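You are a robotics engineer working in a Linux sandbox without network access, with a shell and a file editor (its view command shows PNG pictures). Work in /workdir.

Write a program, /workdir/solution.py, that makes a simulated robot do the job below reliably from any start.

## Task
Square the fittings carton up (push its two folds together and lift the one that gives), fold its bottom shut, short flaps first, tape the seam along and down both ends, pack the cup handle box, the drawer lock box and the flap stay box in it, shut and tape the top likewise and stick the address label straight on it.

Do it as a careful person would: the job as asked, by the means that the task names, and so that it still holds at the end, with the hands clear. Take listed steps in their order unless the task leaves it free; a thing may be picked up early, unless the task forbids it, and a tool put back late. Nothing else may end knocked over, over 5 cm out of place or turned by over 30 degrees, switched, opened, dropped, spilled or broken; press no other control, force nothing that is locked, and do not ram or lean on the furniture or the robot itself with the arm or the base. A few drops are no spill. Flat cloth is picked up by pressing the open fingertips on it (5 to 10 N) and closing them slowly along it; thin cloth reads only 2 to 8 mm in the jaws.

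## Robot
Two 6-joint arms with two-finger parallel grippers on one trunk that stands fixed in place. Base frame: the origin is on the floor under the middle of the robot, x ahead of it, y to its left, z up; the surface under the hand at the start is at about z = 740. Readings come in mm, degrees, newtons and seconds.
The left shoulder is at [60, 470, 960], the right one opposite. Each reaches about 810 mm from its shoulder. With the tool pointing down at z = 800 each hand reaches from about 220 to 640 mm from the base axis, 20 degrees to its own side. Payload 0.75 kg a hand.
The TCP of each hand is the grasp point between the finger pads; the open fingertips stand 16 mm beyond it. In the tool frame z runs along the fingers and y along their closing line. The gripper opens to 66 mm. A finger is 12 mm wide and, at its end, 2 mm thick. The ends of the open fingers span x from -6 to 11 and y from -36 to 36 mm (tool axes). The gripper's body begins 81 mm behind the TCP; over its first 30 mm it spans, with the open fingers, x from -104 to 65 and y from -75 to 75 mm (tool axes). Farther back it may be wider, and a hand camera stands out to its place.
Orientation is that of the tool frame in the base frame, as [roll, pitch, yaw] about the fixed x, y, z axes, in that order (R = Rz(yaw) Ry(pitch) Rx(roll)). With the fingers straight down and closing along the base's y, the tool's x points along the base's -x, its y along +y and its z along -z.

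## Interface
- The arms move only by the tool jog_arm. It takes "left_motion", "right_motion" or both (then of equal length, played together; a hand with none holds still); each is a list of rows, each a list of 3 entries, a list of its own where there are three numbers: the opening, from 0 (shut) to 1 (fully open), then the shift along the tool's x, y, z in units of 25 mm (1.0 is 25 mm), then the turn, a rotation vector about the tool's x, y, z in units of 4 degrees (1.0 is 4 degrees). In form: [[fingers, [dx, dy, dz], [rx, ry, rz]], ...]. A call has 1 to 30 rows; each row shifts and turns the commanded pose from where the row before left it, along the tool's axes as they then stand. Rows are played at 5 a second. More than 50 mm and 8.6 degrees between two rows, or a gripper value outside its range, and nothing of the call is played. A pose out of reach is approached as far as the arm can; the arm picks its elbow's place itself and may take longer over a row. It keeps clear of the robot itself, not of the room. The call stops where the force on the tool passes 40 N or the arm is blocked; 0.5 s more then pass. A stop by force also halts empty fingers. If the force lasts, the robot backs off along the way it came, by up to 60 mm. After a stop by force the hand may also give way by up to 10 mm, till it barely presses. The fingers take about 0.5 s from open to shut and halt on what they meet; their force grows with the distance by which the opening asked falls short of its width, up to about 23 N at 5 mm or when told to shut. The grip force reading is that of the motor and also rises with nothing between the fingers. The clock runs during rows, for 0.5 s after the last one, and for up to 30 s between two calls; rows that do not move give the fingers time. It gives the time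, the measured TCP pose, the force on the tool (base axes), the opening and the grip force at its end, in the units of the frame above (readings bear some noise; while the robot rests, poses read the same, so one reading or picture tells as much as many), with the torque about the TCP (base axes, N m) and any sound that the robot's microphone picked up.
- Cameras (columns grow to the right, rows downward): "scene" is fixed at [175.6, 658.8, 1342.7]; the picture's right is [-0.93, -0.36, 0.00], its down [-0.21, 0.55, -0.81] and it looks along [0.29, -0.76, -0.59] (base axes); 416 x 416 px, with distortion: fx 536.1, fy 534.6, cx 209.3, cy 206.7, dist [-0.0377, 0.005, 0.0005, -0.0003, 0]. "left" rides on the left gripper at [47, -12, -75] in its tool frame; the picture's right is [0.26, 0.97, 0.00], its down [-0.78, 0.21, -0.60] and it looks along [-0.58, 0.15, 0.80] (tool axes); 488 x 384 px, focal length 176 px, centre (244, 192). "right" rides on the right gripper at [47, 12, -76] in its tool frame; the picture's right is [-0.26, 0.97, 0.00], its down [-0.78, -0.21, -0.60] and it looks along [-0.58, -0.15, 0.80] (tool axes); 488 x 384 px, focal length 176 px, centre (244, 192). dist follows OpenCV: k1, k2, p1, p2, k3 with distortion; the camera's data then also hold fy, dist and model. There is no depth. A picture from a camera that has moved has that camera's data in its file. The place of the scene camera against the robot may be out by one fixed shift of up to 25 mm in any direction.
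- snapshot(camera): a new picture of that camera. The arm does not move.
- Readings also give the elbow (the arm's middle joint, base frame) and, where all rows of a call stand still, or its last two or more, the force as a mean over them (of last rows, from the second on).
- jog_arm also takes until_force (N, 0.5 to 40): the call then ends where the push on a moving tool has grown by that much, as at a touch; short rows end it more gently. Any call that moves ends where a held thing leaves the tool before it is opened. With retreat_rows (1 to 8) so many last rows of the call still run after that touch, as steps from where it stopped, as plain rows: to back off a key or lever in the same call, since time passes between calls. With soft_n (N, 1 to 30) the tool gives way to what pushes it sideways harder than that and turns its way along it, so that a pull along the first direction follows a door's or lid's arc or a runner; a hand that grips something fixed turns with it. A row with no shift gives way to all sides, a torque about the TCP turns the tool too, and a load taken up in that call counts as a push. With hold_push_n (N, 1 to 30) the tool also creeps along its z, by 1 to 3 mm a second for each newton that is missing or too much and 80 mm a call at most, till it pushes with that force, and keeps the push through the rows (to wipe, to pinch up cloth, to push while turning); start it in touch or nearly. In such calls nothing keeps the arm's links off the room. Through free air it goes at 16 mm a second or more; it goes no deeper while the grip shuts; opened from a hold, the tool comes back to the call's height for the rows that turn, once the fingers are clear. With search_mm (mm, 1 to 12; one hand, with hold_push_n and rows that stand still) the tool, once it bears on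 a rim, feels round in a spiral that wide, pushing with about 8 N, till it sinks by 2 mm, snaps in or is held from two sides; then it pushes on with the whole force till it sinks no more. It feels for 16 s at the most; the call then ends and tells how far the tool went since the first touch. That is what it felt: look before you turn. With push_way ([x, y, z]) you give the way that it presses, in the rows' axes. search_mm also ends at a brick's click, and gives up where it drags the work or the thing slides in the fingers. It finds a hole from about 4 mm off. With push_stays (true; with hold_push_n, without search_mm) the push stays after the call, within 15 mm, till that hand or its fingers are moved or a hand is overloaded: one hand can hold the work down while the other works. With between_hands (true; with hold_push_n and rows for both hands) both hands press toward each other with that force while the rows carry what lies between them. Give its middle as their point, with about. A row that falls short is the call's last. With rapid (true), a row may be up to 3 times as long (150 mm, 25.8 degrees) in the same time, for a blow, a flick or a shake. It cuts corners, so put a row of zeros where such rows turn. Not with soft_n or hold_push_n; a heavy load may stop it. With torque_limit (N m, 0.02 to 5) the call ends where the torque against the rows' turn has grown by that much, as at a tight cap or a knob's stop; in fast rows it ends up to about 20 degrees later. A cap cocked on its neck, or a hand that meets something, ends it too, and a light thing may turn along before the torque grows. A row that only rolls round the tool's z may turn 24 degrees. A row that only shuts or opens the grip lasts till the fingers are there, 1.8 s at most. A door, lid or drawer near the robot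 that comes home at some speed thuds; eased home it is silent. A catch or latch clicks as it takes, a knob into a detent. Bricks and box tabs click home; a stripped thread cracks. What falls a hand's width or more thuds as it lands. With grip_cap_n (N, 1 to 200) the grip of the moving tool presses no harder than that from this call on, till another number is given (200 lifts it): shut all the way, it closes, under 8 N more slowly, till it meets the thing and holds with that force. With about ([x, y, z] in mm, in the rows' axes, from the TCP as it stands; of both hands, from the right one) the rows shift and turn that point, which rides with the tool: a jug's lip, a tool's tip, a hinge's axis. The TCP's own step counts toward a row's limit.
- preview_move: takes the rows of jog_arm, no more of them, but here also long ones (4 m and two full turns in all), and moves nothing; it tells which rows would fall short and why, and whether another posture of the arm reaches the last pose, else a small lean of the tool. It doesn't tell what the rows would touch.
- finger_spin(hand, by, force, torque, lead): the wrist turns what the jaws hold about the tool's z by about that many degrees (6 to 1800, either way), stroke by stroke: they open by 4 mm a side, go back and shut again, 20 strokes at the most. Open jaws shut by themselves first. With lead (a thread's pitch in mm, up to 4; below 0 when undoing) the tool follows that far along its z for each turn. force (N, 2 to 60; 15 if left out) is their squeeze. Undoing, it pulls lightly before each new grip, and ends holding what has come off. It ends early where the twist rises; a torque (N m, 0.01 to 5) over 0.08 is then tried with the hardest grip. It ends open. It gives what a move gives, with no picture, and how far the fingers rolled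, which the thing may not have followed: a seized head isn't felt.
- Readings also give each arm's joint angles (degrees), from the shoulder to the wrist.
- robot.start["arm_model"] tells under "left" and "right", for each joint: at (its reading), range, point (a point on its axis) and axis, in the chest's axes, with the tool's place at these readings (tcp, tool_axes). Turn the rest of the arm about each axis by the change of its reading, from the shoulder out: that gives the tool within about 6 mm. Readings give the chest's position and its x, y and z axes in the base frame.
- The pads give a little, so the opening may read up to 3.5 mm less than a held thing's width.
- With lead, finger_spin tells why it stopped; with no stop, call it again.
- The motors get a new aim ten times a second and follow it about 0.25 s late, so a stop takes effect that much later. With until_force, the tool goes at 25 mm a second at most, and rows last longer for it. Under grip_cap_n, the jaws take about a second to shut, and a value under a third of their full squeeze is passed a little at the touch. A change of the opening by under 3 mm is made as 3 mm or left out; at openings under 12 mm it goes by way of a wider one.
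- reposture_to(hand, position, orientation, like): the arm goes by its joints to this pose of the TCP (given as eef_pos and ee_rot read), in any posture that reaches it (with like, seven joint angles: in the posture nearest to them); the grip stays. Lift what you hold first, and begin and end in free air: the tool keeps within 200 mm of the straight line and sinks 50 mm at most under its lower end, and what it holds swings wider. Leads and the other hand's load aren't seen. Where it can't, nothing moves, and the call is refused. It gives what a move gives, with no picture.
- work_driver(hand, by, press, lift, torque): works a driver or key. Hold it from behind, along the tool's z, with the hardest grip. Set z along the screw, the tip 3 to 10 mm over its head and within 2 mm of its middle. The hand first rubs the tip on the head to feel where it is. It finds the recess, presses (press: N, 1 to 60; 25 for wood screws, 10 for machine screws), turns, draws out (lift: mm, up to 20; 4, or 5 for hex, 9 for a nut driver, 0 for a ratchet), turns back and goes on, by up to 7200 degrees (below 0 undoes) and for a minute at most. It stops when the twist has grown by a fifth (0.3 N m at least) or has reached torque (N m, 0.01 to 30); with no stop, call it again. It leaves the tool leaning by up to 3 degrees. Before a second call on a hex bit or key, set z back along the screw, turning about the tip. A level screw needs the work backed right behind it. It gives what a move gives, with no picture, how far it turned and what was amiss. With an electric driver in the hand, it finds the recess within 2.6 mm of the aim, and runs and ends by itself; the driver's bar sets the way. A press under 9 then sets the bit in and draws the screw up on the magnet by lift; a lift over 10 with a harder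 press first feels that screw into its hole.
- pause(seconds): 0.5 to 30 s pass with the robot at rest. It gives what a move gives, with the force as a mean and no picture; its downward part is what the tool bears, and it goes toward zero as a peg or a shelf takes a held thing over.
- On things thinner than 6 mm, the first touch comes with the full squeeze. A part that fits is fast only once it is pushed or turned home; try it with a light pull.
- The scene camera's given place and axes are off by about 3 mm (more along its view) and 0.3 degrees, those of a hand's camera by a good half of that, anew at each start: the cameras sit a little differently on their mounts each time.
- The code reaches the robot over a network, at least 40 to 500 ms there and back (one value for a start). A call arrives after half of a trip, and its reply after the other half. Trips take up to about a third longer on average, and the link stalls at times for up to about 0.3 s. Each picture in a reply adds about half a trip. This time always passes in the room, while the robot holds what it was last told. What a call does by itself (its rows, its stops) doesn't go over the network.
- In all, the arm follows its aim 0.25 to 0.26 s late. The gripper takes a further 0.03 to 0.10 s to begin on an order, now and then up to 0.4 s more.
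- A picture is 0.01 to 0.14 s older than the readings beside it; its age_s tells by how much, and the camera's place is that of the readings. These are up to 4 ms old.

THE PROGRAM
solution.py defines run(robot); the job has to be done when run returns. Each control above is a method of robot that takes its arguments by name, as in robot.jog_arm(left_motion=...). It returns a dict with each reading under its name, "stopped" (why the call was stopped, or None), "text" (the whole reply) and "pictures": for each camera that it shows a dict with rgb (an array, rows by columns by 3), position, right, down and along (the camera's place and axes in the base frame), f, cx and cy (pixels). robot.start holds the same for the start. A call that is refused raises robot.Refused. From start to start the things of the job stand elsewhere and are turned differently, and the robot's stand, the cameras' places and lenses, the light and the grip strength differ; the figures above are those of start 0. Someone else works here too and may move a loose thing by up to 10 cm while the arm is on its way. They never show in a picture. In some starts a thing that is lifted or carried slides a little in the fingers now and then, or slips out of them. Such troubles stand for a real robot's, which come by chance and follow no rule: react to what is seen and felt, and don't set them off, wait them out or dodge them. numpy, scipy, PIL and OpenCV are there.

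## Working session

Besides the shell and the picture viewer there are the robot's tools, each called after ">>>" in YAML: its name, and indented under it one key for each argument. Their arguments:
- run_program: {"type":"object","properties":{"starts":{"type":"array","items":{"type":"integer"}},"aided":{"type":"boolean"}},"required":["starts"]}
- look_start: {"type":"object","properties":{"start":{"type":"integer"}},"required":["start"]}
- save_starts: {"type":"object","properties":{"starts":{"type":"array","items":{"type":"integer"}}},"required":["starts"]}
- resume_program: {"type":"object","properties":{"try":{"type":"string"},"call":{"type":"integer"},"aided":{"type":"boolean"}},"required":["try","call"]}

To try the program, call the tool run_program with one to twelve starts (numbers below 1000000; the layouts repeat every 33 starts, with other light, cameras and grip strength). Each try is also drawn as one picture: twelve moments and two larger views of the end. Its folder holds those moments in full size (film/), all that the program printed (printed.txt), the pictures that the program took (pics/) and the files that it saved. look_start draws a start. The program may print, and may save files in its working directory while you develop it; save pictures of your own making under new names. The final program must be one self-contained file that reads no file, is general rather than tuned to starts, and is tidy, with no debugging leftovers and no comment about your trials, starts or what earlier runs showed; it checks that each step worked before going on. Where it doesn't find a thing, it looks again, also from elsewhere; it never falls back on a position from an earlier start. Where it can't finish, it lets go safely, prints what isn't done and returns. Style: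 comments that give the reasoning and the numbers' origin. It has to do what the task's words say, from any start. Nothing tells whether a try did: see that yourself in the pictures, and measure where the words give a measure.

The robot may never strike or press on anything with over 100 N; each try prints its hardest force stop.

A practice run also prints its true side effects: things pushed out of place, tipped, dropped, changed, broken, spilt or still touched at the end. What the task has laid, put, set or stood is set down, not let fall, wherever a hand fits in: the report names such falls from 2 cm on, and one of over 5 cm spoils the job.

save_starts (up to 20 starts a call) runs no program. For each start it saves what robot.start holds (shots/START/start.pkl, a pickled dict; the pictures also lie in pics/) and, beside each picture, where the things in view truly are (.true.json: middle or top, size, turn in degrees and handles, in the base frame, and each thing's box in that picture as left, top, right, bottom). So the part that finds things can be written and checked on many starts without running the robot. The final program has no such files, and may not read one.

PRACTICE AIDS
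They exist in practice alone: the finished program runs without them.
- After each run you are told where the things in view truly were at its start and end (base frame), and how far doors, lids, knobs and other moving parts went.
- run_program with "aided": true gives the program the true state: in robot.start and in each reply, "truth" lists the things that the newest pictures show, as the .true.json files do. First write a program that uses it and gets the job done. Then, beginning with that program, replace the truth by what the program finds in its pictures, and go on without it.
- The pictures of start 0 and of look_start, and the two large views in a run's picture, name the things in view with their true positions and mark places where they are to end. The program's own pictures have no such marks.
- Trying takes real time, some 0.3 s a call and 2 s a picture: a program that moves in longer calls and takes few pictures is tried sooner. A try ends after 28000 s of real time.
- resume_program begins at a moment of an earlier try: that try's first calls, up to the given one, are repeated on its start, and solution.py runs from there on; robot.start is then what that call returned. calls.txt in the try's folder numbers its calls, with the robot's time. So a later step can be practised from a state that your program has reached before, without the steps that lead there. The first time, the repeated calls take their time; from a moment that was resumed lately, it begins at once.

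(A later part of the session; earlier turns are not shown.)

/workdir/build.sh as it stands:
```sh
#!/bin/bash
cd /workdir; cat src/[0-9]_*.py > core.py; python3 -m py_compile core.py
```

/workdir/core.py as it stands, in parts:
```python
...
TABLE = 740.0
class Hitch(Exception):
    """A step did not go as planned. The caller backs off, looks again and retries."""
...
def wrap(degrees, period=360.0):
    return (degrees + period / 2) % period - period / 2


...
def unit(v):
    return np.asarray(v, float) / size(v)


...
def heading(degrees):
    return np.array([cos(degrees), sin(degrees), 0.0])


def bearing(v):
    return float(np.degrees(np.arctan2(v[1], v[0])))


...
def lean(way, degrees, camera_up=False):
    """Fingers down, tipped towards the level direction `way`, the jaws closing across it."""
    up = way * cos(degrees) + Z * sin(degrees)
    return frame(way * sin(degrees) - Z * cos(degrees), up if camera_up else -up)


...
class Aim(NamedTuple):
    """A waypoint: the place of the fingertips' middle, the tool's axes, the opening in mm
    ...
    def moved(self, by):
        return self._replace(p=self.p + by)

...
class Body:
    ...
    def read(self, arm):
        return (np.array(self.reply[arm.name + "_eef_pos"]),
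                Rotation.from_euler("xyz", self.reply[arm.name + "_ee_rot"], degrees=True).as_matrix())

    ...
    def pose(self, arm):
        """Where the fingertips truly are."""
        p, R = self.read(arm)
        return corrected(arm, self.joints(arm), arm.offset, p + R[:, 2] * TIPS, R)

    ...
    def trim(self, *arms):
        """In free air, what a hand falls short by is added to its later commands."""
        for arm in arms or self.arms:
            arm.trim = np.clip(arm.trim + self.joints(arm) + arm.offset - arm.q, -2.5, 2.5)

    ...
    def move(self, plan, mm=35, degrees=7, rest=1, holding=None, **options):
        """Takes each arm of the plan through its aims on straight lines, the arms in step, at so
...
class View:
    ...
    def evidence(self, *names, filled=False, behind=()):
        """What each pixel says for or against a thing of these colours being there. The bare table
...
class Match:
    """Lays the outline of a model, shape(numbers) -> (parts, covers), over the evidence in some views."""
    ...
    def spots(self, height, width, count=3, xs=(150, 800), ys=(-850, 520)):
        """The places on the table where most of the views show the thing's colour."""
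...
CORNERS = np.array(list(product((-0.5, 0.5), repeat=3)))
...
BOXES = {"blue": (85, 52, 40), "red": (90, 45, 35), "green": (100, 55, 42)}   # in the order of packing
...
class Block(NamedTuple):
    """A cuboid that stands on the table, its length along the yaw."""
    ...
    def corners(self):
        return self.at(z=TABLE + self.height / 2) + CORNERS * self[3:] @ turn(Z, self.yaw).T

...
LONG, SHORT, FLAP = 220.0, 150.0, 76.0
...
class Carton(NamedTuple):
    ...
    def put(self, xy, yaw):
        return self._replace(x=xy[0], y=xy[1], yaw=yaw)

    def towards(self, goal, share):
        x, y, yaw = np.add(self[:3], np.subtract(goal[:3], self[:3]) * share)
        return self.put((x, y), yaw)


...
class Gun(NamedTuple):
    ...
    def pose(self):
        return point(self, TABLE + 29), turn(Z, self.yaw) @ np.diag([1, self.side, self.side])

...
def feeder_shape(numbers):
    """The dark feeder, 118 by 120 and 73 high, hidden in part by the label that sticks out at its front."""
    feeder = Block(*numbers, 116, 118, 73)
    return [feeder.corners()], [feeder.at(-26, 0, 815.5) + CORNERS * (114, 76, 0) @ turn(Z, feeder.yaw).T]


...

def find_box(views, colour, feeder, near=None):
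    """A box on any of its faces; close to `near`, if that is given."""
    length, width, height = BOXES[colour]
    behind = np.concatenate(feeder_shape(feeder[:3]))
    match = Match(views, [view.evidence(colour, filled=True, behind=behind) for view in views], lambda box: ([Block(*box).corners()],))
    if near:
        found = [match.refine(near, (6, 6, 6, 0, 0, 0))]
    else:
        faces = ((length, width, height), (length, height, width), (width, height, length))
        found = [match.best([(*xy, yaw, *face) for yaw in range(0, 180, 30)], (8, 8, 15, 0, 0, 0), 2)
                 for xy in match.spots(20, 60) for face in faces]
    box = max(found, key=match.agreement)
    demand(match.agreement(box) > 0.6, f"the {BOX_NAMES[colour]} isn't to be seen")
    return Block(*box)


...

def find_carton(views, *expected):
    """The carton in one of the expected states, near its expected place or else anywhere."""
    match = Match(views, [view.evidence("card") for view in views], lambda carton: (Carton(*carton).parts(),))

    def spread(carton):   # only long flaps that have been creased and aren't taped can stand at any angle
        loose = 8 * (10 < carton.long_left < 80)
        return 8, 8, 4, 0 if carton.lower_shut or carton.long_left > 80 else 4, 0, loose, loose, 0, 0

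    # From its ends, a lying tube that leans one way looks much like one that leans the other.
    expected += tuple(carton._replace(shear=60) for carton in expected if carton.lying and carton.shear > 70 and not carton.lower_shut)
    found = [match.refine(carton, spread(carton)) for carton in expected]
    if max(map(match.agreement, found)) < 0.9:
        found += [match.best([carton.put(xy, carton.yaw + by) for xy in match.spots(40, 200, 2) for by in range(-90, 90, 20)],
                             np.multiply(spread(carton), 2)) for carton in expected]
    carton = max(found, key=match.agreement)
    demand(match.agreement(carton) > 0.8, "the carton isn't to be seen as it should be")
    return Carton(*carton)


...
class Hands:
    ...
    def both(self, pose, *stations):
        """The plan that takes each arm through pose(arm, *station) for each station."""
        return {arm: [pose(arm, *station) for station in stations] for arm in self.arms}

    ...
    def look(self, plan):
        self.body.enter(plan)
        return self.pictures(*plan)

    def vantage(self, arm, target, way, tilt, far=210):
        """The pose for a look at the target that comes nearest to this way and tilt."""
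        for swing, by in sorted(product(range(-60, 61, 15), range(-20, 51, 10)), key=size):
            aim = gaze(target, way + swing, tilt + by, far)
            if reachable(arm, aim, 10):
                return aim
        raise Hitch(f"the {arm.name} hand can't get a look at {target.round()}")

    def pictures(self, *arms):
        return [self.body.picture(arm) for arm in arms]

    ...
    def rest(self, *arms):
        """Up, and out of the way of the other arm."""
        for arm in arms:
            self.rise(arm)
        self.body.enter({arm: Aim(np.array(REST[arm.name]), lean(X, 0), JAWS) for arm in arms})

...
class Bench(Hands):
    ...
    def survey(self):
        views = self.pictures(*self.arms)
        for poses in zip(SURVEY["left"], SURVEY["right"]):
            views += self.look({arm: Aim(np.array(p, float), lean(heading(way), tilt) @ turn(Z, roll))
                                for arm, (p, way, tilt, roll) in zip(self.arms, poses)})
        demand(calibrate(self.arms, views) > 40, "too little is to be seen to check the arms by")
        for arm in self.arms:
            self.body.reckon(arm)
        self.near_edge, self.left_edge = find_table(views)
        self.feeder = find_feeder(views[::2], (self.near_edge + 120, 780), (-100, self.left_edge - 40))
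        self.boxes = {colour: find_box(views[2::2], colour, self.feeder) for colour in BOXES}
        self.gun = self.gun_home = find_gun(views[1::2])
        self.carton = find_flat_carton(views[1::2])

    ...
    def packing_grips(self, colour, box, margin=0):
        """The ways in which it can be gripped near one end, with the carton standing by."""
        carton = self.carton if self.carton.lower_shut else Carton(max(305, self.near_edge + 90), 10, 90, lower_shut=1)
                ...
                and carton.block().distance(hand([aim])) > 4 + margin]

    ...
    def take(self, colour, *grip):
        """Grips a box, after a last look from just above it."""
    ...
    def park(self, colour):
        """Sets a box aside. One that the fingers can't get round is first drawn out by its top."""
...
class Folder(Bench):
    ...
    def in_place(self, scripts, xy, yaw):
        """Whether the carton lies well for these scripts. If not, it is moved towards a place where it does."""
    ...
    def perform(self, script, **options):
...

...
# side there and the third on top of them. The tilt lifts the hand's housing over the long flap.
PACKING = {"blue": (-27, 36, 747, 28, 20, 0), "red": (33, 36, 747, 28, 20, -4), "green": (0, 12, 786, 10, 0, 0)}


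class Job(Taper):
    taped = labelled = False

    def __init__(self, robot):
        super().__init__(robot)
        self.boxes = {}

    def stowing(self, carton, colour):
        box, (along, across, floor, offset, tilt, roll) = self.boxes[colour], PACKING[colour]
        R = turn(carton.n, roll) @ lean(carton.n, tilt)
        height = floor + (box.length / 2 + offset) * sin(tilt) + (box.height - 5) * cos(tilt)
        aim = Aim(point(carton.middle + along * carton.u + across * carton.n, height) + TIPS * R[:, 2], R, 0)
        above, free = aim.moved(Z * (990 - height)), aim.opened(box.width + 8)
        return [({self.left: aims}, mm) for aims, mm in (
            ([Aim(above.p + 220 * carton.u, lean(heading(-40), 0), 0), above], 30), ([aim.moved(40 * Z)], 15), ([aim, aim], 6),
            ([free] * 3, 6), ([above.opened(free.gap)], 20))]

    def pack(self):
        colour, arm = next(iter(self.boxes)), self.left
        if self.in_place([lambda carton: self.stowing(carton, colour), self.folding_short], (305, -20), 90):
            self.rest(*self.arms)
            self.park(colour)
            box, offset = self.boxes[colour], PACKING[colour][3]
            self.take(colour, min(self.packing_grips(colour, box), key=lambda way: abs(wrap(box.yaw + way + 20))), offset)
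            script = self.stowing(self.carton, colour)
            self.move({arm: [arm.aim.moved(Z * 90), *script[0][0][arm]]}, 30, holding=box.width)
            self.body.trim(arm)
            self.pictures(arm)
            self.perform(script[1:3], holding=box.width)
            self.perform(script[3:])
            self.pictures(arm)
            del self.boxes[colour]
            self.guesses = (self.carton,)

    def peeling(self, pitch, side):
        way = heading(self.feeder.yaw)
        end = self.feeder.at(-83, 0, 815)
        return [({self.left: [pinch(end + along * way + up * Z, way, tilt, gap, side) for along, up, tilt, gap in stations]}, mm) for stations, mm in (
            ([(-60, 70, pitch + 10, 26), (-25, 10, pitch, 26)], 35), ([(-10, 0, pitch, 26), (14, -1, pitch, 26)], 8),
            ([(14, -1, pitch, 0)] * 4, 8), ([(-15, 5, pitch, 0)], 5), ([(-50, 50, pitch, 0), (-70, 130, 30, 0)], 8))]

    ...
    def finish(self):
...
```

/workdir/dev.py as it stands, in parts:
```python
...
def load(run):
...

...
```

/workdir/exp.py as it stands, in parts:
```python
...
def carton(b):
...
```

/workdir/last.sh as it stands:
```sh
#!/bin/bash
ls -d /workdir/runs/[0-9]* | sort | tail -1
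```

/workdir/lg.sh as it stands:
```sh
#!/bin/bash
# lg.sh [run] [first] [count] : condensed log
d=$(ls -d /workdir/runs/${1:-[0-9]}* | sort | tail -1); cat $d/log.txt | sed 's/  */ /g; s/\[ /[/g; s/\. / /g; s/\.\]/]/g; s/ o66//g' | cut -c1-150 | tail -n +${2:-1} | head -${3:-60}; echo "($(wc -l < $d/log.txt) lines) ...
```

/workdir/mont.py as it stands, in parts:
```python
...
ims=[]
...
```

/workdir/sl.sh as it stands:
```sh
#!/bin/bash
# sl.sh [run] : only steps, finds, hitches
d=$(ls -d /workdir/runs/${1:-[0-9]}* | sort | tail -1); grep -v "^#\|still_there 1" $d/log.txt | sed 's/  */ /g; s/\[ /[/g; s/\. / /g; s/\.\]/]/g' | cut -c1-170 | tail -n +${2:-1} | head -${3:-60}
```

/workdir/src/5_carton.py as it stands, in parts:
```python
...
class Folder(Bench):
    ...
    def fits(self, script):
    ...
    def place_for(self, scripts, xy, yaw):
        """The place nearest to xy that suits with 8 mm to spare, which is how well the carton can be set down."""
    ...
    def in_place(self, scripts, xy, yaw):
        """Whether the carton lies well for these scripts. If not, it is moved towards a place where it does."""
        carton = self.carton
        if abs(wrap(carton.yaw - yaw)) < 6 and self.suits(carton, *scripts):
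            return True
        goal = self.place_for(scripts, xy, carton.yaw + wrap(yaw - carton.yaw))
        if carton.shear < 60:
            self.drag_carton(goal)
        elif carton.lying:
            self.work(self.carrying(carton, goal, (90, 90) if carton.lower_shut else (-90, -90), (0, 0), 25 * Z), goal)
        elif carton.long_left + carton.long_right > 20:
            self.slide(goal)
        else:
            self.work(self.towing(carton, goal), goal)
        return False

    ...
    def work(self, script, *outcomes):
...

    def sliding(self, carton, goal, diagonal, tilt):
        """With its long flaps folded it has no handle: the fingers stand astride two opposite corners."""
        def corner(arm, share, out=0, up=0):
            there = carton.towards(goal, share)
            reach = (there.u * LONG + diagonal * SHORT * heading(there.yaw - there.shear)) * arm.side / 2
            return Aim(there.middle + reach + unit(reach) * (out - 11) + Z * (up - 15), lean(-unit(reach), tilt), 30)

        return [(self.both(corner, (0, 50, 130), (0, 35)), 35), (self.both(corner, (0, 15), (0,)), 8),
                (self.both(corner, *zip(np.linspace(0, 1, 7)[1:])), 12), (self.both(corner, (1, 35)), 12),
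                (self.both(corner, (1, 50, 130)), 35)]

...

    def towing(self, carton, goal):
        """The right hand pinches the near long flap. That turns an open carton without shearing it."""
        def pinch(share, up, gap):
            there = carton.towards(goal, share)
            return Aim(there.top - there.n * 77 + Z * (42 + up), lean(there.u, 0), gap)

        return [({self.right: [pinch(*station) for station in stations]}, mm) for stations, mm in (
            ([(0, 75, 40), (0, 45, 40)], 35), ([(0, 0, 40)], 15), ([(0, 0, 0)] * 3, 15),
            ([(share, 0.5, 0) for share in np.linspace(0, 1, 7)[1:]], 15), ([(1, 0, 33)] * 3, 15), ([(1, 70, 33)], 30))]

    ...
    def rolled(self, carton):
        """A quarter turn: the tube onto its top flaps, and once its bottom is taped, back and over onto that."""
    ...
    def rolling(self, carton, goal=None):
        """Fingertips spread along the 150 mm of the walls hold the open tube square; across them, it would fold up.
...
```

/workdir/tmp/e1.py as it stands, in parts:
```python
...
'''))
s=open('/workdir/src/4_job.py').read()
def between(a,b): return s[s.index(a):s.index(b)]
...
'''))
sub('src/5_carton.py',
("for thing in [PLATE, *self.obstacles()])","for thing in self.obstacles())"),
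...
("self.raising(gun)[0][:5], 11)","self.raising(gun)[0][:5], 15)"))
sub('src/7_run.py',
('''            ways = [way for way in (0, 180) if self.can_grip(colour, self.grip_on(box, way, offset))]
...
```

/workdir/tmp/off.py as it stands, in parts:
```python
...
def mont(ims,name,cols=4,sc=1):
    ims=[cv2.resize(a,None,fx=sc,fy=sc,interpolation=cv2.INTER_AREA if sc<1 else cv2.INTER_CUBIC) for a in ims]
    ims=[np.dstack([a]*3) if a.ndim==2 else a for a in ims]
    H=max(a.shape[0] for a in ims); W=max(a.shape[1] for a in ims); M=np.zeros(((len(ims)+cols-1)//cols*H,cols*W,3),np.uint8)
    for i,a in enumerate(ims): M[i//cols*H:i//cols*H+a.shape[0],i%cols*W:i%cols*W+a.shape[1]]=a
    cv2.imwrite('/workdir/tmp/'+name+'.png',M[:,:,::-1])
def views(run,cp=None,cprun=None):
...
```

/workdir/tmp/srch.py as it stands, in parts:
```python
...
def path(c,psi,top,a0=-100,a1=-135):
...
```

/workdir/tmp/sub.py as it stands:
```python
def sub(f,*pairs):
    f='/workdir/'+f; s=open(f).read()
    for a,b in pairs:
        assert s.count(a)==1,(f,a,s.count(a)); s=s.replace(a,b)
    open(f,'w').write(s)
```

```bash
cd /workdir; python3 - <<'E'
import sys; sys.path.insert(0,'tmp')
from sub import sub
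s=open('src/5_carton.py').read()
a=s.index('    def sliding('); b=s.index('    def towing(')
s=s[:a]+'''    def sliding(self, carton, goal):
        """With its long flaps folded it has no handle: the fingers stand astride two opposite corners."""
        def corner(arm, share, out=0, up=0):
            there = carton.towards(goal, share)
            reach = (there.u * LONG + diagonal * SHORT * heading(there.yaw - there.shear)) * arm.side / 2
            return Aim(there.middle + reach + unit(reach) * (out - 11) + Z * (up - 10), lean(-unit(reach), tilt), 30)

        for tilt, diagonal in product((40, 25), (1, -1)):
            script = [(self.both(corner, (0, 22, 130), (0, 22)), 30), (self.both(corner, (0,)), 8),
                      (self.both(corner, *zip(np.linspace(0, 1, 7)[1:])), 12), (self.both(corner, (1, 22)), 12),
                      (self.both(corner, (1, 22, 130)), 35)]
            if self.fits(script):
                return script
        return None

    def slide(self, goal):
        for share in (1, 0.6, 0.3):
            stage = self.carton.towards(goal, share)
            if script := self.sliding(self.carton, stage):
                return self.work(script, stage)
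        raise Hitch("the carton's corners are out of reach")

'''+s[b:]
open('src/5_carton.py','w').write(s)
sub('src/5_carton.py',('''        goal = self.place_for(scripts, xy, carton.yaw + wrap(yaw - carton.yaw))
''','''        shut = carton.long_left + carton.long_right > 20
        goal = self.place_for(scripts + [lambda there: self.sliding(there, there)] * shut, xy, carton.yaw + wrap(yaw - carton.yaw))
'''),('''        elif carton.long_left + carton.long_right > 20:
''','''        elif shut:
'''))
E
./build.sh; cat > tmp/sl.py <<'E'
import sys; sys.path.insert(0,'/workdir/tmp')
from off import *
job=pickle.load(open(glob.glob('/workdir/runs/070*/cp/324.pkl')[0],'rb'))
c=job.carton._replace(shear=90)
for y in (-200,-165,-120,-80,-40):
    print(y,[ (x,''.join('sS'[bool(job.sliding(k,k))]+'rR'[bool(job.fits(job.rolling(k)))]+'lL'[bool(job.fits(job.rolling(job.rolled(k))))])) for x in range(310,400,12) for k in [c.put((x,y),90)]])
E
python3 tmp/sl.py
```

```text
-200 [(310, 'sRL'), (322, 'SRL'), (334, 'SRL'), (346, 'SRL'), (358, 'SRL'), (370, 'SRL'), (382, 'SRL'), (394, 'SRl')]
-165 [(310, 'sRL'), (322, 'SRL'), (334, 'SRL'), (346, 'SRL'), (358, 'SRL'), (370, 'SRL'), (382, 'SRL'), (394, 'Srl')]
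-120 [(310, 'sRL'), (322, 'SRL'), (334, 'SRL'), (346, 'SRL'), (358, 'SRL'), (370, 'SrL'), (382, 'SrL'), (394, 'Srl')]
-80 [(310, 'sRL'), (322, 'SRL'), (334, 'SRL'), (346, 'SRL'), (358, 'SRL'), (370, 'SrL'), (382, 'Srl'), (394, 'Srl')]
-40 [(310, 'srl'), (322, 'Srl'), (334, 'Srl'), (346, 'Srl'), (358, 'Srl'), (370, 'Srl'), (382, 'Srl'), (394, 'Srl')]
```

>>> resume_program:
  try: "068_start30"
  call: 305
  aided: true

```text
start 30: the program ran to its end; ended at 508 s after 0 calls; force stops 0; side effects: none; picture: runs/071_start30/film.png
truly, at the start (base frame, mm): fittings carton middle [380.0, -155.0, 742.0], turned -90.0 degrees; cup handle box middle [278.0, 141.0, 761.0], turned -115.0 degrees; fittings carton inside top [335.0, -155.0, 818.0], turned -90.0 degrees; drawer lock box middle [369.0, 248.0, 760.0], turned -100.0 degrees; flap stay box middle [473.0, 21.0, 757.0], turned 179.0 degrees; address label middle [505.0, 140.0, 815.0], turned -90.0 degrees; fittings carton left bottom flap middle [295.0, -120.0, 748.0], turned to 0.0 degrees (shut 90.0, open 0.0); fittings carton left wall middle [380.0, -120.0, 748.0], turned to 2.0 degrees (shut 90.0, open 0.0); fittings carton front bottom flap middle [291.0, -155.0, 742.0], turned to 0.0 degrees (shut 90.0, open 0.0); fittings carton left top flap middle [465.0, -120.0, 748.0], turned to 0.0 degrees (shut 90.0, open 0.0); fittings carton front top flap middle [469.0, -155.0, 742.0], turned to 0.0 degrees (shut 90.0, open 0.0); fittings carton back bottom flap middle [291.0, -305.0, 751.0], turned to 0.0 degrees (shut 90.0, open 0.0); fittings carton back wall middle [380.0, -305.0, 751.0], turned to 178.0 degrees (shut 90.0, open 0.0); label feeder middle [531.0, 140.0,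 777.0], turned -90.0 degrees; fittings carton right bottom flap middle [295.0, -340.0, 744.0], turned to -0.0 degrees (shut 90.0, open 0.0); fittings carton right wall middle [380.0, -340.0, 744.0], turned to 2.0 degrees (shut 90.0, open 0.0)
truly, at the end (base frame, mm): fittings carton middle [301.0, -172.0, 866.0], turned -45.0 degrees; cup handle box middle [273.0, 231.0, 761.0], turned -90.0 degrees; fittings carton inside top [355.0, -118.0, 911.0], turned -45.0 degrees; drawer lock box middle [369.0, 248.0, 760.0], turned -100.0 degrees; flap stay box middle [484.0, 277.0, 757.0], turned 1.0 degrees; address label middle [505.0, 140.0, 815.0], turned -90.0 degrees; fittings carton right bottom flap middle [410.0, -171.0, 913.0], turned to 90.0 degrees (shut 90.0, open 0.0); fittings carton left bottom flap middle [305.0, -69.0, 913.0], turned to 90.0 degrees (shut 90.0, open 0.0); fittings carton right wall middle [436.0, -200.0, 866.0], turned to 87.5 degrees (shut 90.0, open 0.0); fittings carton back bottom flap middle [387.0, -95.0, 917.0], turned to 90.3 degrees (shut 90.0, open 0.0); fittings carton left wall middle [279.0, -40.0, 866.0], turned to 87.5 degrees (shut 90.0, open 0.0); fittings carton front bottom flap middle [328.0, -145.0, 917.0], turned to 90.3 degrees (shut 90.0, open 0.0); fittings carton back wall middle [414.0, -68.0, 866.0], turned to 92.5 degrees (shut 90.0, open 0.0); fittings carton right top flap middle [436.0, -200.0, 782.0], turned to -0.3 degrees (shut 90.0, open 0.0); fittings carton front top flap middle [301.0, -171.0, 778.0], turned to 1.0 degrees (shut 90.0, open 0.0); leaflet middle [739.0, -230.0, 873.0], turned -90.0 degrees
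truly, parts that move: fittings carton left bottom flap turns from 90 (shut) to 0 (open) degrees: 0 at the start, 0 to 90 on the way, 90 at the end; fittings carton left wall turns from 90 (shut) to 0 (open) degrees: 2 at the start, 2 to 87.5 on the way, 87.5 at the end; fittings carton front bottom flap turns from 90 (shut) to 0 (open) degrees: 0 at the start, 0 to 90.3 on the way, 90.3 at the end; fittings carton left top flap turns from 90 (shut) to 0 (open) degrees: 0 at the start, 0 to 0 on the way, 0 at the end; fittings carton front top flap turns from 90 (shut) to 0 (open) degrees: 0 at the start, 0 to 1 on the way, 1 at the end; fittings carton back bottom flap turns from 90 (shut) to 0 (open) degrees: 0 at the start, 0 to 90.3 on the way, 90.3 at the end; fittings carton back wall turns from 90 (shut) to 0 (open) degrees: 178 at the start, 92.5 to 178 on the way, 92.5 at the end; fittings carton right bottom flap turns from 90 (shut) to 0 (open) degrees: -0 at the start, -0 to 90 on the way, 90 at the end
```

```bash
cd /workdir; ./sl.sh "" 1 70
```

```text
== CP 305 t507
== STEP roll
ue; j.finish()
 ~~~~~~~~^^
 File "/workdir/core.py", line 1679, in finish
 step()
 ~~~~^^
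 File "/workdir/core.py", line 1259, in roll
 if self.in_place([self.rolling], (320, -165), 90):
 ~~~~~~~~~~~~~^^^^^^^^^^^^^^^^^^^^^^^^^^^^^^^^^
 File "/workdir/core.py", line 1148, in in_place
 goal = self.place_for(scripts + [lambda there: self.sliding(there, there)] * shut, xy, carton.yaw + wrap(yaw - carton.yaw))
 ~~~~~~~~~~~~~~~~~~~~~~~~~~~~~~~~~~~~~~~~~~~^~~~~~
TypeError: can't multiply sequence by non-int of type 'numpy.bool'
```

```bash
cd /workdir; sed -i 's/shut = carton.long_left + carton.long_right > 20/shut = bool(carton.long_left + carton.long_right > 20)/' src/5_carton.py; ./build.sh; cat dry2.py; cat dryx.py; cat dryall.sh
```

```text
"""kinematic dry run of core.py on the true layouts: python3 dry2.py [-v] layouts..."""
import sys,pickle,time,traceback
sys.path.insert(0,'/workdir')
import numpy as np, core
from core import *
np.set_printoptions(precision=0,suppress=True,linewidth=200)
LAY=pickle.load(open('/workdir/tmp/lay2.pkl','rb'))
EDGE={15:228,29:240,13:268,20:268,25:268,10:315}
V='-v' in sys.argv
class W: pass
def world(k):
    e,T=LAY[k]; w=W(); w.edge=(EDGE.get(k,215),max(e[1],276))
    f=T.get('label feeder') or dict(centre=np.add(T['address label']['centre'],[26,0,0]),yaw=-90); w.feeder=Block(*f['centre'][:2],wrap(f['yaw']+90,180),118,120,75)
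    w.boxes={c:Block(*T[n]['centre'][:2],T[n]['yaw'],*BOXES[c]) for c,n in BOX_NAMES.items()}
    g=T.get('red tape gun'); w.gun=Gun(*g['handles'][0][:2],g['yaw']) if g else Gun(*[(315,-561,-7),(426,-561,0),(315,-682,21),(380,-620,5),(420,-680,-7)][k%5])
    c=T['fittings carton']; u=heading(c['yaw']+180); w.carton=Carton(*(np.array(c['centre'])-75*u)[:2],(c['yaw']+180)%360,shear=3,lying=1)
    w.leaf=None
    for n,t in T.items():
        if 'leaflet' in n: w.leaf=t
    return w
class Fake:
    class Refused(Exception): pass
    start=pickle.load(open('/workdir/shots/0/start.pkl','rb'))
J=None; NOTES=[]; STEP=['']; FREE=[False]; STAT=dict(t=0,calls=0,pics=0)
def note(s):
    key=(STEP[0],s.split('@')[0])
    if key not in [n[0] for n in NOTES]: NOTES.append((key,f'   !! {STEP[0]}: {s}'))
def dense(aim):
    return hand([aim])
def check(free):
    if not hasattr(J,'feeder'): return
    P={a:dense(a.aim) for a in J.arms}
    for a in J.arms:
        if not a.moving: continue
        p=P[a]; body=p[-len(HAND):]; at=f'@{a.aim.p}'
        if body[:,2].min()<TABLE+3: note(f'{a.name} body table {at}')
        for name,b in [('plate',PLATE),('feeder',J.feeder),('label',J.obstacles()[1])]+[('gun',g) for g in J.gun.blocks() if not(a is J.right and STEP[0] in('tape','put_gun_back'))]+[(c,b) for c,b in J.boxes.items() if c!=getattr(J,'busy',None)]:
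            if b.distance(p)<1 and not(name in('label','feeder') and STEP[0]=='label' and not free): note(f'{a.name} hits {name} {"free" if free else ""} {at}')
        if free:
            c=J.guesses[0] if J.guesses else J.carton
            if c.block().distance(p)<2: note(f'{a.name} hits carton free {at}')
        room=a.room(a.q)
        if room<1: note(f'{a.name} room @{room:.0f} q{a.q} {a.aim.p}')
    d=np.linalg.norm(P[J.left][:,None]-P[J.right][None],axis=2).min()
    if d<22: note(f'hands close @{d:.0f} {J.left.aim.p} {J.right.aim.p}')
def play(s,rows,options):
    for a in s.arms: a.moving=a in rows[0][1]
    for leg,row in rows:
        for a,(aim,q) in row.items():
            if np.abs(q-a.q).max()>40: note(f'{a.name} joint jump @{a.q} {q}')
            a.aim,a.q=aim,q
        check(FREE[0])
    STAT['t']+=len(rows)*0.2+0.9; STAT['calls']+=1
def call(s,name,**k):
    a=s.left if k['hand']=='left' else s.right; q1=np.delete(k['like'],2); q0=a.q.copy(); aim=a.aim
    for b in s.arms: b.moving=b is a
    if V: print('      repost',a.name,q0,'->',q1)
    for t in np.linspace(0,1,15):
        q=q0+(q1-q0)*t; a.aim=Aim(*a.chain(q)[:2],aim.gap); a.q=q
        r=a.room; a.room=lambda q:99; check(True); del a.room
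    a.aim,a.q=aim,q0; s.reply=dict(s.reply,stopped=None); STAT['t']+=3; STAT['calls']+=1; STAT['rep']=STAT.get('rep',0)+1
_enter=Body.enter
def enter(s,*a,**k):
    FREE[0]=True
    try: return _enter(s,*a,**k)
    finally: FREE[0]=False
def picture(s,arm): STAT['pics']+=1; STAT['t']+=0.4
Body.play=play; Body.call=call; Body.enter=enter; Body.picture=picture; Body.trim=lambda s,*a:None
_pose=Body.pose
def bear(s,plan,force):
    if plan: s.move(plan)
    return dict.fromkeys(plan,0.)
Hands.bear=bear
Body.pose=lambda s,a:(a.aim.p,a.aim.R) if a.aim else _pose(s,a)
_stock=Body.take_stock
Body.take_stock=lambda s,*a:None if s.left.aim else _stock(s)
_reck=Body.reckon
Body.reckon=lambda s,a:None if a.aim else _reck(s,a)
_demand=demand
def dem(c,t):
    if not any(x in t for x in('jaws','left the fingers')): _demand(c,t)
core.demand=dem
core.calibrate=lambda *a:300
core.find_table=lambda v:WORLD.edge
core.find_feeder=lambda *a,**k:WORLD.feeder
core.find_box=lambda v,c,f,near=None,**k:near or J.boxes.get(c) or WORLD.boxes[c]
core.find_gun=lambda v,near=None:near or WORLD.gun
core.find_flat_carton=lambda v:WORLD.carton
core.find_carton=lambda v,*e:e[0]
core.still_there=lambda *a:True
for extra in getattr(sys.modules.get('dryx') or __import__('dryx'),'PATCH'): extra(core,lambda:J)
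def wrapstep(name):
    f=getattr(Job,name)
    def g(s,*a,**k):
        old=STEP[0]; STEP[0]=name
        if name in('park','take'): s.busy=a[0]
        if V: print('  ',name,*a,np.array(getattr(s,'carton',())),f"t{STAT['t']:.0f}")
        try: return f(s,*a,**k)
        finally: STEP[0]=old if name in('park','take','see') else name
    g.__name__=name; setattr(Job,name,g)
for n in 'park take square roll true_up fold_short_flaps fold_long_flaps tape pack label put_gun_back'.split(): wrapstep(n)
_wd=Job.withdraw
def wd(s): raise SystemExit
Job.withdraw=wd
if __name__=='__main__':
  for k in [int(a) for a in sys.argv[1:] if a!='-v'] or range(33):
    WORLD=world(k); NOTES.clear(); STAT.update(t=0,calls=0,pics=0,rep=0); t0=time.time(); J=Job(Fake()); ok='ok'
    try: J.prepare(); J.finish()
    except SystemExit: ok='FAILED'
    except Exception: ok='CRASH'; traceback.print_exc()
    print(k,ok,{a:round(b) for a,b in STAT.items()},f'cpu {time.time()-t0:.0f}')
    for n in NOTES: print(n[1])
PATCH=[]
#!/bin/bash
cd /workdir; ./build.sh; python3 dry2.py $(seq 0 2 32) > tmp/a.txt 2>&1 & python3 dry2.py $(seq 1 2 32) > tmp/b.txt 2>&1; wait
cat tmp/a.txt tmp/b.txt | grep -v "roll: left hits plate  @\[2[56]" | sed "s/{'t': \([0-9]*\).*'rep': \([0-9]*\)}/t\1 r\2/; s/  */ /g" | cut -c1-130 | tr '\n' '|' | sed 's/| !!/\n !!/g; s/|\([a-zA-Z]\)/\n\1/g'; echo
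```

```bash
cd /workdir; cat > dryx.py <<'E'
def basic(core,J):
    core.find_grasp=lambda v,t,a,g:g
    core.tape_seen=lambda *a:(1,1,1)
PATCH=[basic]
E
python3 dry2.py 30; cat > solution.py <<'E'
import sys; sys.path.insert(0,'/workdir')
import dev
from core import *
def then(j):
    j.taped=True; j.finish()
def run(robot): dev.run(robot,resume=('068',305),then=then,maxh=0,stop=('fold_short_flaps',))
E
```

```text
30 ok {'t': 884, 'calls': 317, 'pics': 119, 'rep': 11} cpu 6
```

>>> resume_program:
  try: "068_start30"
  call: 305
  aided: true

```text
start 30: the program ran to its end; ended at 710 s after 121 calls; force stops 0; side effects: none; picture: runs/072_start30/film.png
truly, at the start (base frame, mm): fittings carton middle [380.0, -155.0, 742.0], turned -90.0 degrees; cup handle box middle [278.0, 141.0, 761.0], turned -115.0 degrees; fittings carton inside top [335.0, -155.0, 818.0], turned -90.0 degrees; drawer lock box middle [369.0, 248.0, 760.0], turned -100.0 degrees; flap stay box middle [473.0, 21.0, 757.0], turned 179.0 degrees; address label middle [505.0, 140.0, 815.0], turned -90.0 degrees; fittings carton left bottom flap middle [295.0, -120.0, 748.0], turned to 0.0 degrees (shut 90.0, open 0.0); fittings carton left wall middle [380.0, -120.0, 748.0], turned to 2.0 degrees (shut 90.0, open 0.0); fittings carton front bottom flap middle [291.0, -155.0, 742.0], turned to 0.0 degrees (shut 90.0, open 0.0); fittings carton left top flap middle [465.0, -120.0, 748.0], turned to 0.0 degrees (shut 90.0, open 0.0); fittings carton front top flap middle [469.0, -155.0, 742.0], turned to 0.0 degrees (shut 90.0, open 0.0); fittings carton back bottom flap middle [291.0, -305.0, 751.0], turned to 0.0 degrees (shut 90.0, open 0.0); fittings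 carton back wall middle [380.0, -305.0, 751.0], turned to 178.0 degrees (shut 90.0, open 0.0); label feeder middle [531.0, 140.0, 777.0], turned -90.0 degrees; fittings carton right bottom flap middle [295.0, -340.0, 744.0], turned to -0.0 degrees (shut 90.0, open 0.0); fittings carton right wall middle [380.0, -340.0, 744.0], turned to 2.0 degrees (shut 90.0, open 0.0)
truly, at the end (base frame, mm): fittings carton middle [381.0, 44.0, 792.0], turned -91.0 degrees; cup handle box middle [316.0, 119.0, 775.0], turned -179.0 degrees; drawer lock box middle [326.0, -7.0, 767.0], turned -1.0 degrees; flap stay box middle [319.0, 53.0, 766.0], turned -5.0 degrees; address label middle [505.0, 140.0, 815.0], turned -90.0 degrees; fittings carton right top flap middle [303.0, -71.0, 877.0], turned to -0.3 degrees (shut 90.0, open 0.0); fittings carton left top flap middle [307.0, 131.0, 870.0], turned to 35.0 degrees (shut 90.0, open 0.0); fittings carton back top flap middle [228.0, 40.0, 881.0], turned to -0.2 degrees (shut 90.0, open 0.0); fittings carton front top flap middle [381.0, 44.0, 881.0], turned to 0.4 degrees (shut 90.0, open 0.0); fittings carton right wall middle [303.0, -70.0, 792.0], turned to 87.5 degrees (shut 90.0, open 0.0); fittings carton left wall middle [306.0, 153.0, 792.0], turned to 87.5 degrees (shut 90.0, open 0.0); fittings carton back wall middle [228.0, 40.0, 792.0], turned to 92.5 degrees (shut 90.0, open 0.0); fittings carton right bottom flap middle [302.0, -32.0, 745.0], turned to 89.7 degrees (shut 90.0, open 0.0); fittings carton left bottom flap middle [307.0, 115.0, 745.0], turned to 89.7 degrees (shut 90.0, open 0.0); fittings carton back bottom flap middle [266.0, 39.0, 742.0], turned to 90.0 degrees (shut 90.0, open 0.0); fittings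 carton front bottom flap middle [343.0, 44.0, 742.0], turned to 90.1 degrees (shut 90.0, open 0.0)
truly, parts that move: fittings carton left bottom flap turns from 90 (shut) to 0 (open) degrees: 0 at the start, 0 to 90 on the way, 89.7 at the end; fittings carton left wall turns from 90 (shut) to 0 (open) degrees: 2 at the start, 2 to 87.5 on the way, 87.5 at the end; fittings carton front bottom flap turns from 90 (shut) to 0 (open) degrees: 0 at the start, 0 to 90.3 on the way, 90.1 at the end; fittings carton left top flap turns from 90 (shut) to 0 (open) degrees: 0 at the start, 0 to 70.3 on the way, 35 at the end; fittings carton front top flap turns from 90 (shut) to 0 (open) degrees: 0 at the start, -0.3 to 1 on the way, 0.4 at the end; fittings carton back bottom flap turns from 90 (shut) to 0 (open) degrees: 0 at the start, 0 to 90.3 on the way, 90 at the end; fittings carton back wall turns from 90 (shut) to 0 (open) degrees: 178 at the start, 92.5 to 178 on the way, 92.5 at the end; fittings carton right bottom flap turns from 90 (shut) to 0 (open) degrees: -0 at the start, -0 to 90 on the way, 89.7 at the end
```

```bash
cd /workdir; ./sl.sh "" 1 70
```

```text
== CP 305 t507
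== STEP roll
== CP 313 t519
 find_carton [341 -142.7 104.1 94.7 88 90 90 0 0 ] agree 0.98 in[340 -141 911] -75 backB=90 backW=92 frontB=90 frontT=1 leftB=90 leftW=88 rightB=90 rightW=88
== STEP roll
== CP 324 t532
 find_carton [335.4 -151.5 92 94.7 88 90 90 0 0 ] agree 0.98 in[335 -150 911] -88 backB=90 backW=93 frontB=90 frontT=1 leftB=90 leftW=87 rightB=90 rightW=87
== STEP roll
== CP 336 t553
 find_carton [338.8 -152.3 89.5 90 0 0 0 1 1 ] agree 0.97 in[292 -146 818] -90 backB=90 backT=1 backW=93 frontB=90 leftW=87 rightB=90 rightW=87
== STEP roll
== CP 349 t577
 find_carton [317.7 -75.4 87.4 90 0 0 0 0 1 ] agree 0.98 backB=90 backT=1 backW=92 frontB=90 leftB=90 leftW=88 rightB=90 rightW=88
== STEP pack
== CP 362 t599
 find_carton [305.6 -5.1 88.5 90 0 0 0 0 1 ] agree 0.98 in[307 -4 748] -91 backB=90 backW=92 frontB=90 leftB=90 leftW=88 rightB=90 rightW=88
== STEP pack
 find_box [370.5 247.2 79.9 85 52 40 ] agree 0.94 blue true [369.0, 248.0, 760.0] -100.0 0
 find_box [369.9 247.4 79.9 85 52 40 ] agree 0.98 blue true [369.0, 248.0, 760.0] -100.0 0
== CP 382 t633
 find_carton [305.7 -4.8 88.7 90 0 0 0 0 1 ] agree 0.94 backB=90 backW=92 frontB=90 leftB=90 leftT=2 leftW=88 rightB=90 rightW=88
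== STEP pack
 find_box [484.9 275.7 180.9 90 45 35 ] agree 0.95 red true [484.0, 277.0, 757.0] 1.0 0
 find_box [484.9 275.5 180.5 90 45 35 ] agree 0.98 red true [484.0, 277.0, 757.0] 1.0 0
== CP 402 t666
 find_carton [303.8 44.1 89.1 90 0 0 0 0 1 ] agree 0.92 backB=90 backW=92 frontB=90 leftB=90 leftT=35 leftW=88 rightB=90 rightW=88
== STEP pack
 find_box [275.1 230.2 90.2 100 55 42 ] agree 0.93 green true [273.0, 231.0, 761.0] -90.0 0
 find_box [274 230.1 90.2 100 55 42 ] agree 0.98 green true [273.0, 231.0, 761.0] -90.0 0
== CP 423 t706
 find_carton [303.5 43.4 88.8 90 0 0 0 0 1 ] agree 0.94 backB=90 backW=92 frontB=90 leftB=90 leftT=35 leftW=88 rightB=90 rightW=88
== STEP fold_short_flaps
== stopped
```

```bash
cd /workdir; grep -n "CP 362" runs/072*/log.txt; ./lg.sh 072 55 46; d=$(./last.sh); ls $d/my | grep -v ov_ | tail -22 | tr '\n' ' '
```

```text
58:== CP 362  t599
#360 t595 r [228 0 889] e[2 -3 -1] F[-2 -5 2] o2
#361 t597 r [228 0 888] e[0 -2 -2] F[-2 -4 -1] o33
#362 t599 r [228 0 958] e[0 -3 -2] F[0 1 -1] o33
== CP 362 t599
#363 t602 l [305 120 1023] e[0 4 -2] F[-2 2 -1] | r [305 -120 1023] e[0 -1 -2] F[2 3 1]
 find_carton [305.6 -5.1 88.5 90 0 0 0 0 1 ] agree 0.98 in[307 -4 748] -91 backB=90 backW=92 frontB=90 leftB=90 leftW=88 rightB=90 rightW=88
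== STEP pack
#366 t607 l [310 330 1000] e[-4 2 -2] F[-2 2 -1] | r [310 -450 1000] e[-2 -1 1] F[-2 0 -1]
#367 t609 l [360 255 931] e[-3 3 -4] F[-1 1 0]
 find_box [370.5 247.2 79.9 85 52 40 ] agree 0.94 blue true [369.0, 248.0, 760.0] -100.0 0
#369 t612 l [366 220 879] e[-2 3 -2] F[-1 1 -1]
#370 t613 l [366 220 829] e[-2 2 -3] F[0 0 0]
 find_box [369.9 247.4 79.9 85 52 40 ] agree 0.98 blue true [369.0, 248.0, 760.0] -100.0 0
#372 t615 l [365 220 791] e[-1 0 -1] F[1 0 2]
#373 t616 l [365 220 791] e[-1 0 -1] F[0 0 1]
#374 t617 l [365 220 759] e[0 0 2] F[0 -1 2]
#375 t619 l [365 220 759] e[0 0 2] F[1 -1 5] o52
#376 t624 l [346 -33 975] e[-2 1 0] F[-2 5 -3] o52
#378 t627 l [346 -33 829] e[2 -1 1] F[0 0 0] o52
#379 t629 l [346 -33 789] e[2 -2 2] F[-1 0 2] o52
#380 t631 l [346 -33 789] e[2 -1 1] F[0 0 1] o60
#381 t633 l [346 -33 975] e[1 -1 5] F[-2 5 -1] o60
== CP 382 t633
#383 t637 l [309 114 1023] e[2 2 3] F[3 -2 0] | r [302 -125 1023] e[-1 -3 0] F[-3 -1 -1]
 find_carton [305.7 -4.8 88.7 90 0 0 0 0 1 ] agree 0.94 backB=90 backW=92 frontB=90 leftB=90 leftT=2 leftW=88 rightB=90 rightW=88
== STEP pack
#386 t641 l [310 330 1000] e[3 2 4] F[-1 1 -1] | r [310 -450 1000] e[-4 1 0] F[-2 0 -2]
#387 t643 l [473 281 931] e[4 2 3] F[-2 1 0]
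 find_box [484.9 275.7 180.9 90 45 35 ] agree 0.95 red true [484.0, 277.0, 757.0] 1.0 0
#389 t645 l [513 276 874] e[4 1 1] F[-5 2 0]
#390 t647 l [513 276 824] e[4 1 1] F[1 0 1]
 find_box [484.9 275.5 180.5 90 45 35 ] agree 0.98 red true [484.0, 277.0, 757.0] 1.0 0
#392 t648 l [513 276 786] e[-1 -2 -1] F[0 0 1]
#393 t649 l [513 276 786] e[-1 -2 -1] F[1 0 1]
#394 t651 l [513 276 754] e[0 -2 2] F[1 -1 1]
#395 t653 l [513 276 754] e[-1 -1 1] F[0 0 3] o44
#396 t657 l [348 26 975] e[-1 2 1] F[-2 3 -1] o44
#398 t660 l [348 26 825] e[0 -9 17] F[-3 -1 20] o44
#399 t662 l [348 26 785] e[-1 -11 17] F[-4 2 18] o44
#400 t664 l [348 26 785] e[-1 -7 6] F[-1 -2 6] o53
#401 t666 l [348 26 975] e[0 0 2] F[1 -1 -2] o54
== CP 402 t666
#403 t670 l [308 115 1023] e[1 2 2] F[1 -2 -2] | r [303 -124 1023] e[-1 -2 -1] F[-2 -1 -1]
 find_carton [303.8 44.1 89.1 90 0 0 0 0 1 ] agree 0.92 backB=90 backW=92 frontB=90 leftB=90 leftT=35 leftW=88 rightB=90 rightW=88
== STEP pack
#406 t674 l [310 330 1000] e[0 1 2] F[-2 0 -1] | r [310 -450 1000] e[-3 1 1] F[-2 0 -2]
(119 lines)
352_right.png 357_right.png 364_left.png 365_right.png 368_left.png 371_left.png 377_left.png 382_left.png 384_left.png 385_right.png 388_left.png 391_left.png 397_left.png 402_left.png 404_left.png 405_right.png 408_left.png 411_left.png 418_left.png 423_left.png 425_left.png 426_right.png 
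```

```bash
cd /workdir; d=$(./last.sh); python3 mont.py tmp/a.png 0.8 3 $d/my/{377_left,382_left,397_left,402_left,404_left,405_right}.png
```

```text
(no output)
```

View /workdir/tmp/a.png

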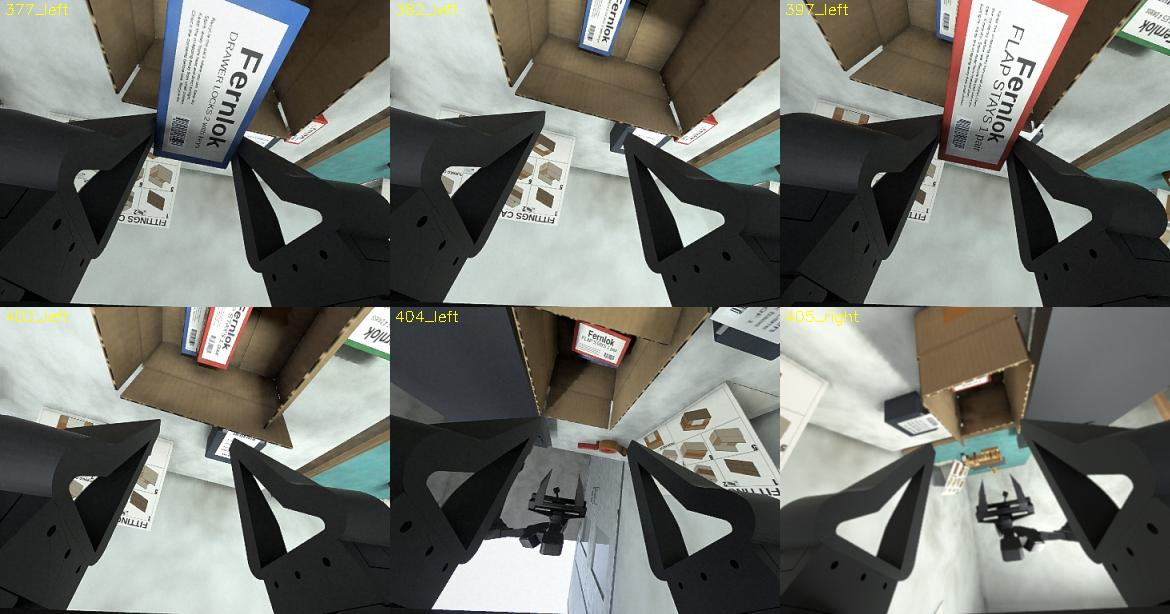

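```bash
cd /workdir
python3 - <<'E'
import sys; sys.path.insert(0,'tmp')
from sub import sub
sub('src/3_things.py',('''def find_box(views, colour, feeder, near=None):
    """A box on any of its faces; close to `near`, if that is given."""
    length, width, height = BOXES[colour]
    behind = np.concatenate(feeder_shape(feeder[:3]))
    match = Match(views, [view.evidence(colour, filled=True, behind=behind) for view in views], lambda box: ([Block(*box).corners()],))
''','''def find_box(views, colour, behind, near=None, floor=TABLE):
    """A box on any of its faces, hidden in part by the things that it may be behind; close to `near`, if that is given."""
    length, width, height = BOXES[colour]
    match = Match(views, [view.evidence(colour, filled=True, behind=behind) for view in views],
                  lambda box: ([Block(*box).corners() + Z * (floor - TABLE)],))
'''),
('''for xy in match.spots(20, 60) for face''','''for xy in match.spots(floor - TABLE + 20, 60) for face'''),
('''def find_carton(views, *expected):
    """The carton in one of the expected states, near its expected place or else anywhere."""
    match = Match(views, [view.evidence("card") for view in views], ''','''def find_carton(views, *expected, behind=()):
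    """The carton in one of the expected states, near its expected place or else anywhere."""
    match = Match(views, [view.evidence("card", behind=behind) for view in views], '''))
s=open('src/4_job.py').read().replace('colour, self.feeder','colour, self.screen'); open('src/4_job.py','w').write(s)
sub('src/4_job.py',('''        self.boxes = {colour: find_box''','''        self.screen = np.concatenate(feeder_shape(self.feeder[:3]))
        self.boxes = {colour: find_box'''))
s=open('src/7_run.py').read()
a=s.index('PACKING = '); b=s.index('class Job')
s=s[:a]+'''PACKING = {"blue": (-27, 36, 747, 28, 20, -3), "red": (32, 36, 747, 28, 20, 5), "green": (0, 12, 786, 10, 0, 0)}


'''+s[b:]
a=s.index('    def pack('); b=s.index('    def peeling')
s=s[:a]+'''    def pack(self):
        colour, arm = next(iter(self.boxes)), self.left
        if self.in_place([lambda carton: self.stowing(carton, colour), self.folding_short], (305, -20), 90):
            self.rest(*self.arms)
            self.park(colour)
            box, offset = self.boxes[colour], PACKING[colour][3]
            self.take(colour, min(self.packing_grips(colour, box), key=lambda way: abs(wrap(box.yaw + way + 20))), offset)
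            self.guesses = (self.carton,)
            self.move({arm: [arm.aim.moved(Z * 90), *self.stowing(self.carton, colour)[0][0][arm]]}, 30, holding=box.width)
            self.body.trim(arm)
            tips, axes = self.body.pose(arm)
            held = tips + (CORNERS * (box.length + 20, box.width, box.height) + (offset, 0, box.height / 2 - 21)) @ axes.T
            self.carton = find_carton(self.pictures(arm), self.carton, behind=[held])
            script = self.stowing(self.carton, colour)
            self.move({arm: script[0][0][arm][-1]}, holding=box.width)
            self.perform(script[1:3], holding=box.width)
            self.perform(script[3:])
            views = self.look({arm: self.vantage(arm, self.carton.middle, bearing(self.carton.n), 5, 150)})
            find_box(views, colour, (), floor=PACKING[colour][2])
            del self.boxes[colour]

'''+s[b:]
s=s.replace("aim.moved(Z * (990 - height))","aim.moved(Z * (1000 - height))")
open('src/7_run.py','w').write(s)
sub('dry2.py',("lambda v,*e:e[0]","lambda v,*e,**k:e[0]"))
E
python3 - <<'E'
import pickle,glob,sys
sys.path.insert(0,'/workdir')
E
./build.sh; python3 dry2.py 30; cat > solution.py <<'E'
import sys; sys.path.insert(0,'/workdir')
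import dev
from core import *
def then(j):
    j.screen=np.concatenate(feeder_shape(j.feeder[:3])); j.finish()
def run(robot): dev.run(robot,resume=('072',362),then=then,maxh=0,stop=('label',))
E
```

```text
30 ok {'t': 889, 'calls': 323, 'pics': 119, 'rep': 11} cpu 7
```

>>> resume_program:
  try: "072_start30"
  call: 362
  aided: true

```text
start 30: the program ran to its end; ended at 731 s after 77 calls; force stops 1, the hardest at 47 N; side effects: fittings carton left top is still touched; fittings carton right top is still touched; picture: runs/073_start30/film.png
truly, at the start (base frame, mm): fittings carton middle [380.0, -155.0, 742.0], turned -90.0 degrees; cup handle box middle [278.0, 141.0, 761.0], turned -115.0 degrees; fittings carton inside top [335.0, -155.0, 818.0], turned -90.0 degrees; drawer lock box middle [369.0, 248.0, 760.0], turned -100.0 degrees; flap stay box middle [473.0, 21.0, 757.0], turned 179.0 degrees; address label middle [505.0, 140.0, 815.0], turned -90.0 degrees; fittings carton left bottom flap middle [295.0, -120.0, 748.0], turned to 0.0 degrees (shut 90.0, open 0.0); fittings carton left wall middle [380.0, -120.0, 748.0], turned to 2.0 degrees (shut 90.0, open 0.0); fittings carton front bottom flap middle [291.0, -155.0, 742.0], turned to 0.0 degrees (shut 90.0, open 0.0); fittings carton left top flap middle [465.0, -120.0, 748.0], turned to 0.0 degrees (shut 90.0, open 0.0); fittings carton front top flap middle [469.0, -155.0, 742.0], turned to 0.0 degrees (shut 90.0, open 0.0); fittings carton back bottom flap middle [291.0, -305.0, 751.0], turned to 0.0 degrees (shut 90.0, open 0.0); fittings carton back wall middle [380.0, -305.0, 751.0], turned to 178.0 degrees (shut 90.0, open 0.0); label feeder middle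 [531.0, 140.0, 777.0], turned -90.0 degrees; fittings carton right bottom flap middle [295.0, -340.0, 744.0], turned to -0.0 degrees (shut 90.0, open 0.0); fittings carton right wall middle [380.0, -340.0, 744.0], turned to 2.0 degrees (shut 90.0, open 0.0)
truly, at the end (base frame, mm): fittings carton middle [383.0, -5.0, 792.0], turned -91.0 degrees; cup handle box middle [305.0, -2.0, 805.0], turned -177.0 degrees; address label middle [505.0, 140.0, 815.0], turned -90.0 degrees; fittings carton left top flap middle [309.0, 72.0, 821.0], turned to 118.9 degrees (shut 90.0, open 0.0); fittings carton right top flap middle [304.0, -81.0, 839.0], turned to 90.8 degrees (shut 90.0, open 0.0); fittings carton left wall middle [308.0, 105.0, 792.0], turned to 87.5 degrees (shut 90.0, open 0.0); fittings carton right wall middle [305.0, -119.0, 792.0], turned to 87.5 degrees (shut 90.0, open 0.0); fittings carton left bottom flap middle [309.0, 67.0, 745.0], turned to 89.8 degrees (shut 90.0, open 0.0); fittings carton back top flap middle [230.0, -9.0, 881.0], turned to -0.2 degrees (shut 90.0, open 0.0); fittings carton front top flap middle [383.0, -5.0, 881.0], turned to 0.4 degrees (shut 90.0, open 0.0); fittings carton back wall middle [230.0, -9.0, 792.0], turned to 92.5 degrees (shut 90.0, open 0.0); fittings carton back bottom flap middle [268.0, -9.0, 742.0], turned to 90.1 degrees (shut 90.0, open 0.0); label feeder middle [531.0, 140.0, 777.0], turned -90.0 degrees
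truly, parts that move: fittings carton left bottom flap turns from 90 (shut) to 0 (open) degrees: 0 at the start, 0 to 90 on the way, 89.8 at the end; fittings carton left wall turns from 90 (shut) to 0 (open) degrees: 2 at the start, 2 to 87.5 on the way, 87.5 at the end; fittings carton front bottom flap turns from 90 (shut) to 0 (open) degrees: 0 at the start, 0 to 90.3 on the way, 90.1 at the end; fittings carton left top flap turns from 90 (shut) to 0 (open) degrees: 0 at the start, 0 to 119 on the way, 118.9 at the end; fittings carton front top flap turns from 90 (shut) to 0 (open) degrees: 0 at the start, -0.3 to 1 on the way, 0.4 at the end; fittings carton back bottom flap turns from 90 (shut) to 0 (open) degrees: 0 at the start, 0 to 90.3 on the way, 90.1 at the end; fittings carton back wall turns from 90 (shut) to 0 (open) degrees: 178 at the start, 92.5 to 178 on the way, 92.5 at the end; fittings carton right bottom flap turns from 90 (shut) to 0 (open) degrees: -0 at the start, -0 to 90 on the way, 89.8 at the end
fold short flaps: stopped in row 6 (right hand): the force on the tool passed its limit at 47 N (the readings are from after the stop); the commanded pose is now the measured one
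```

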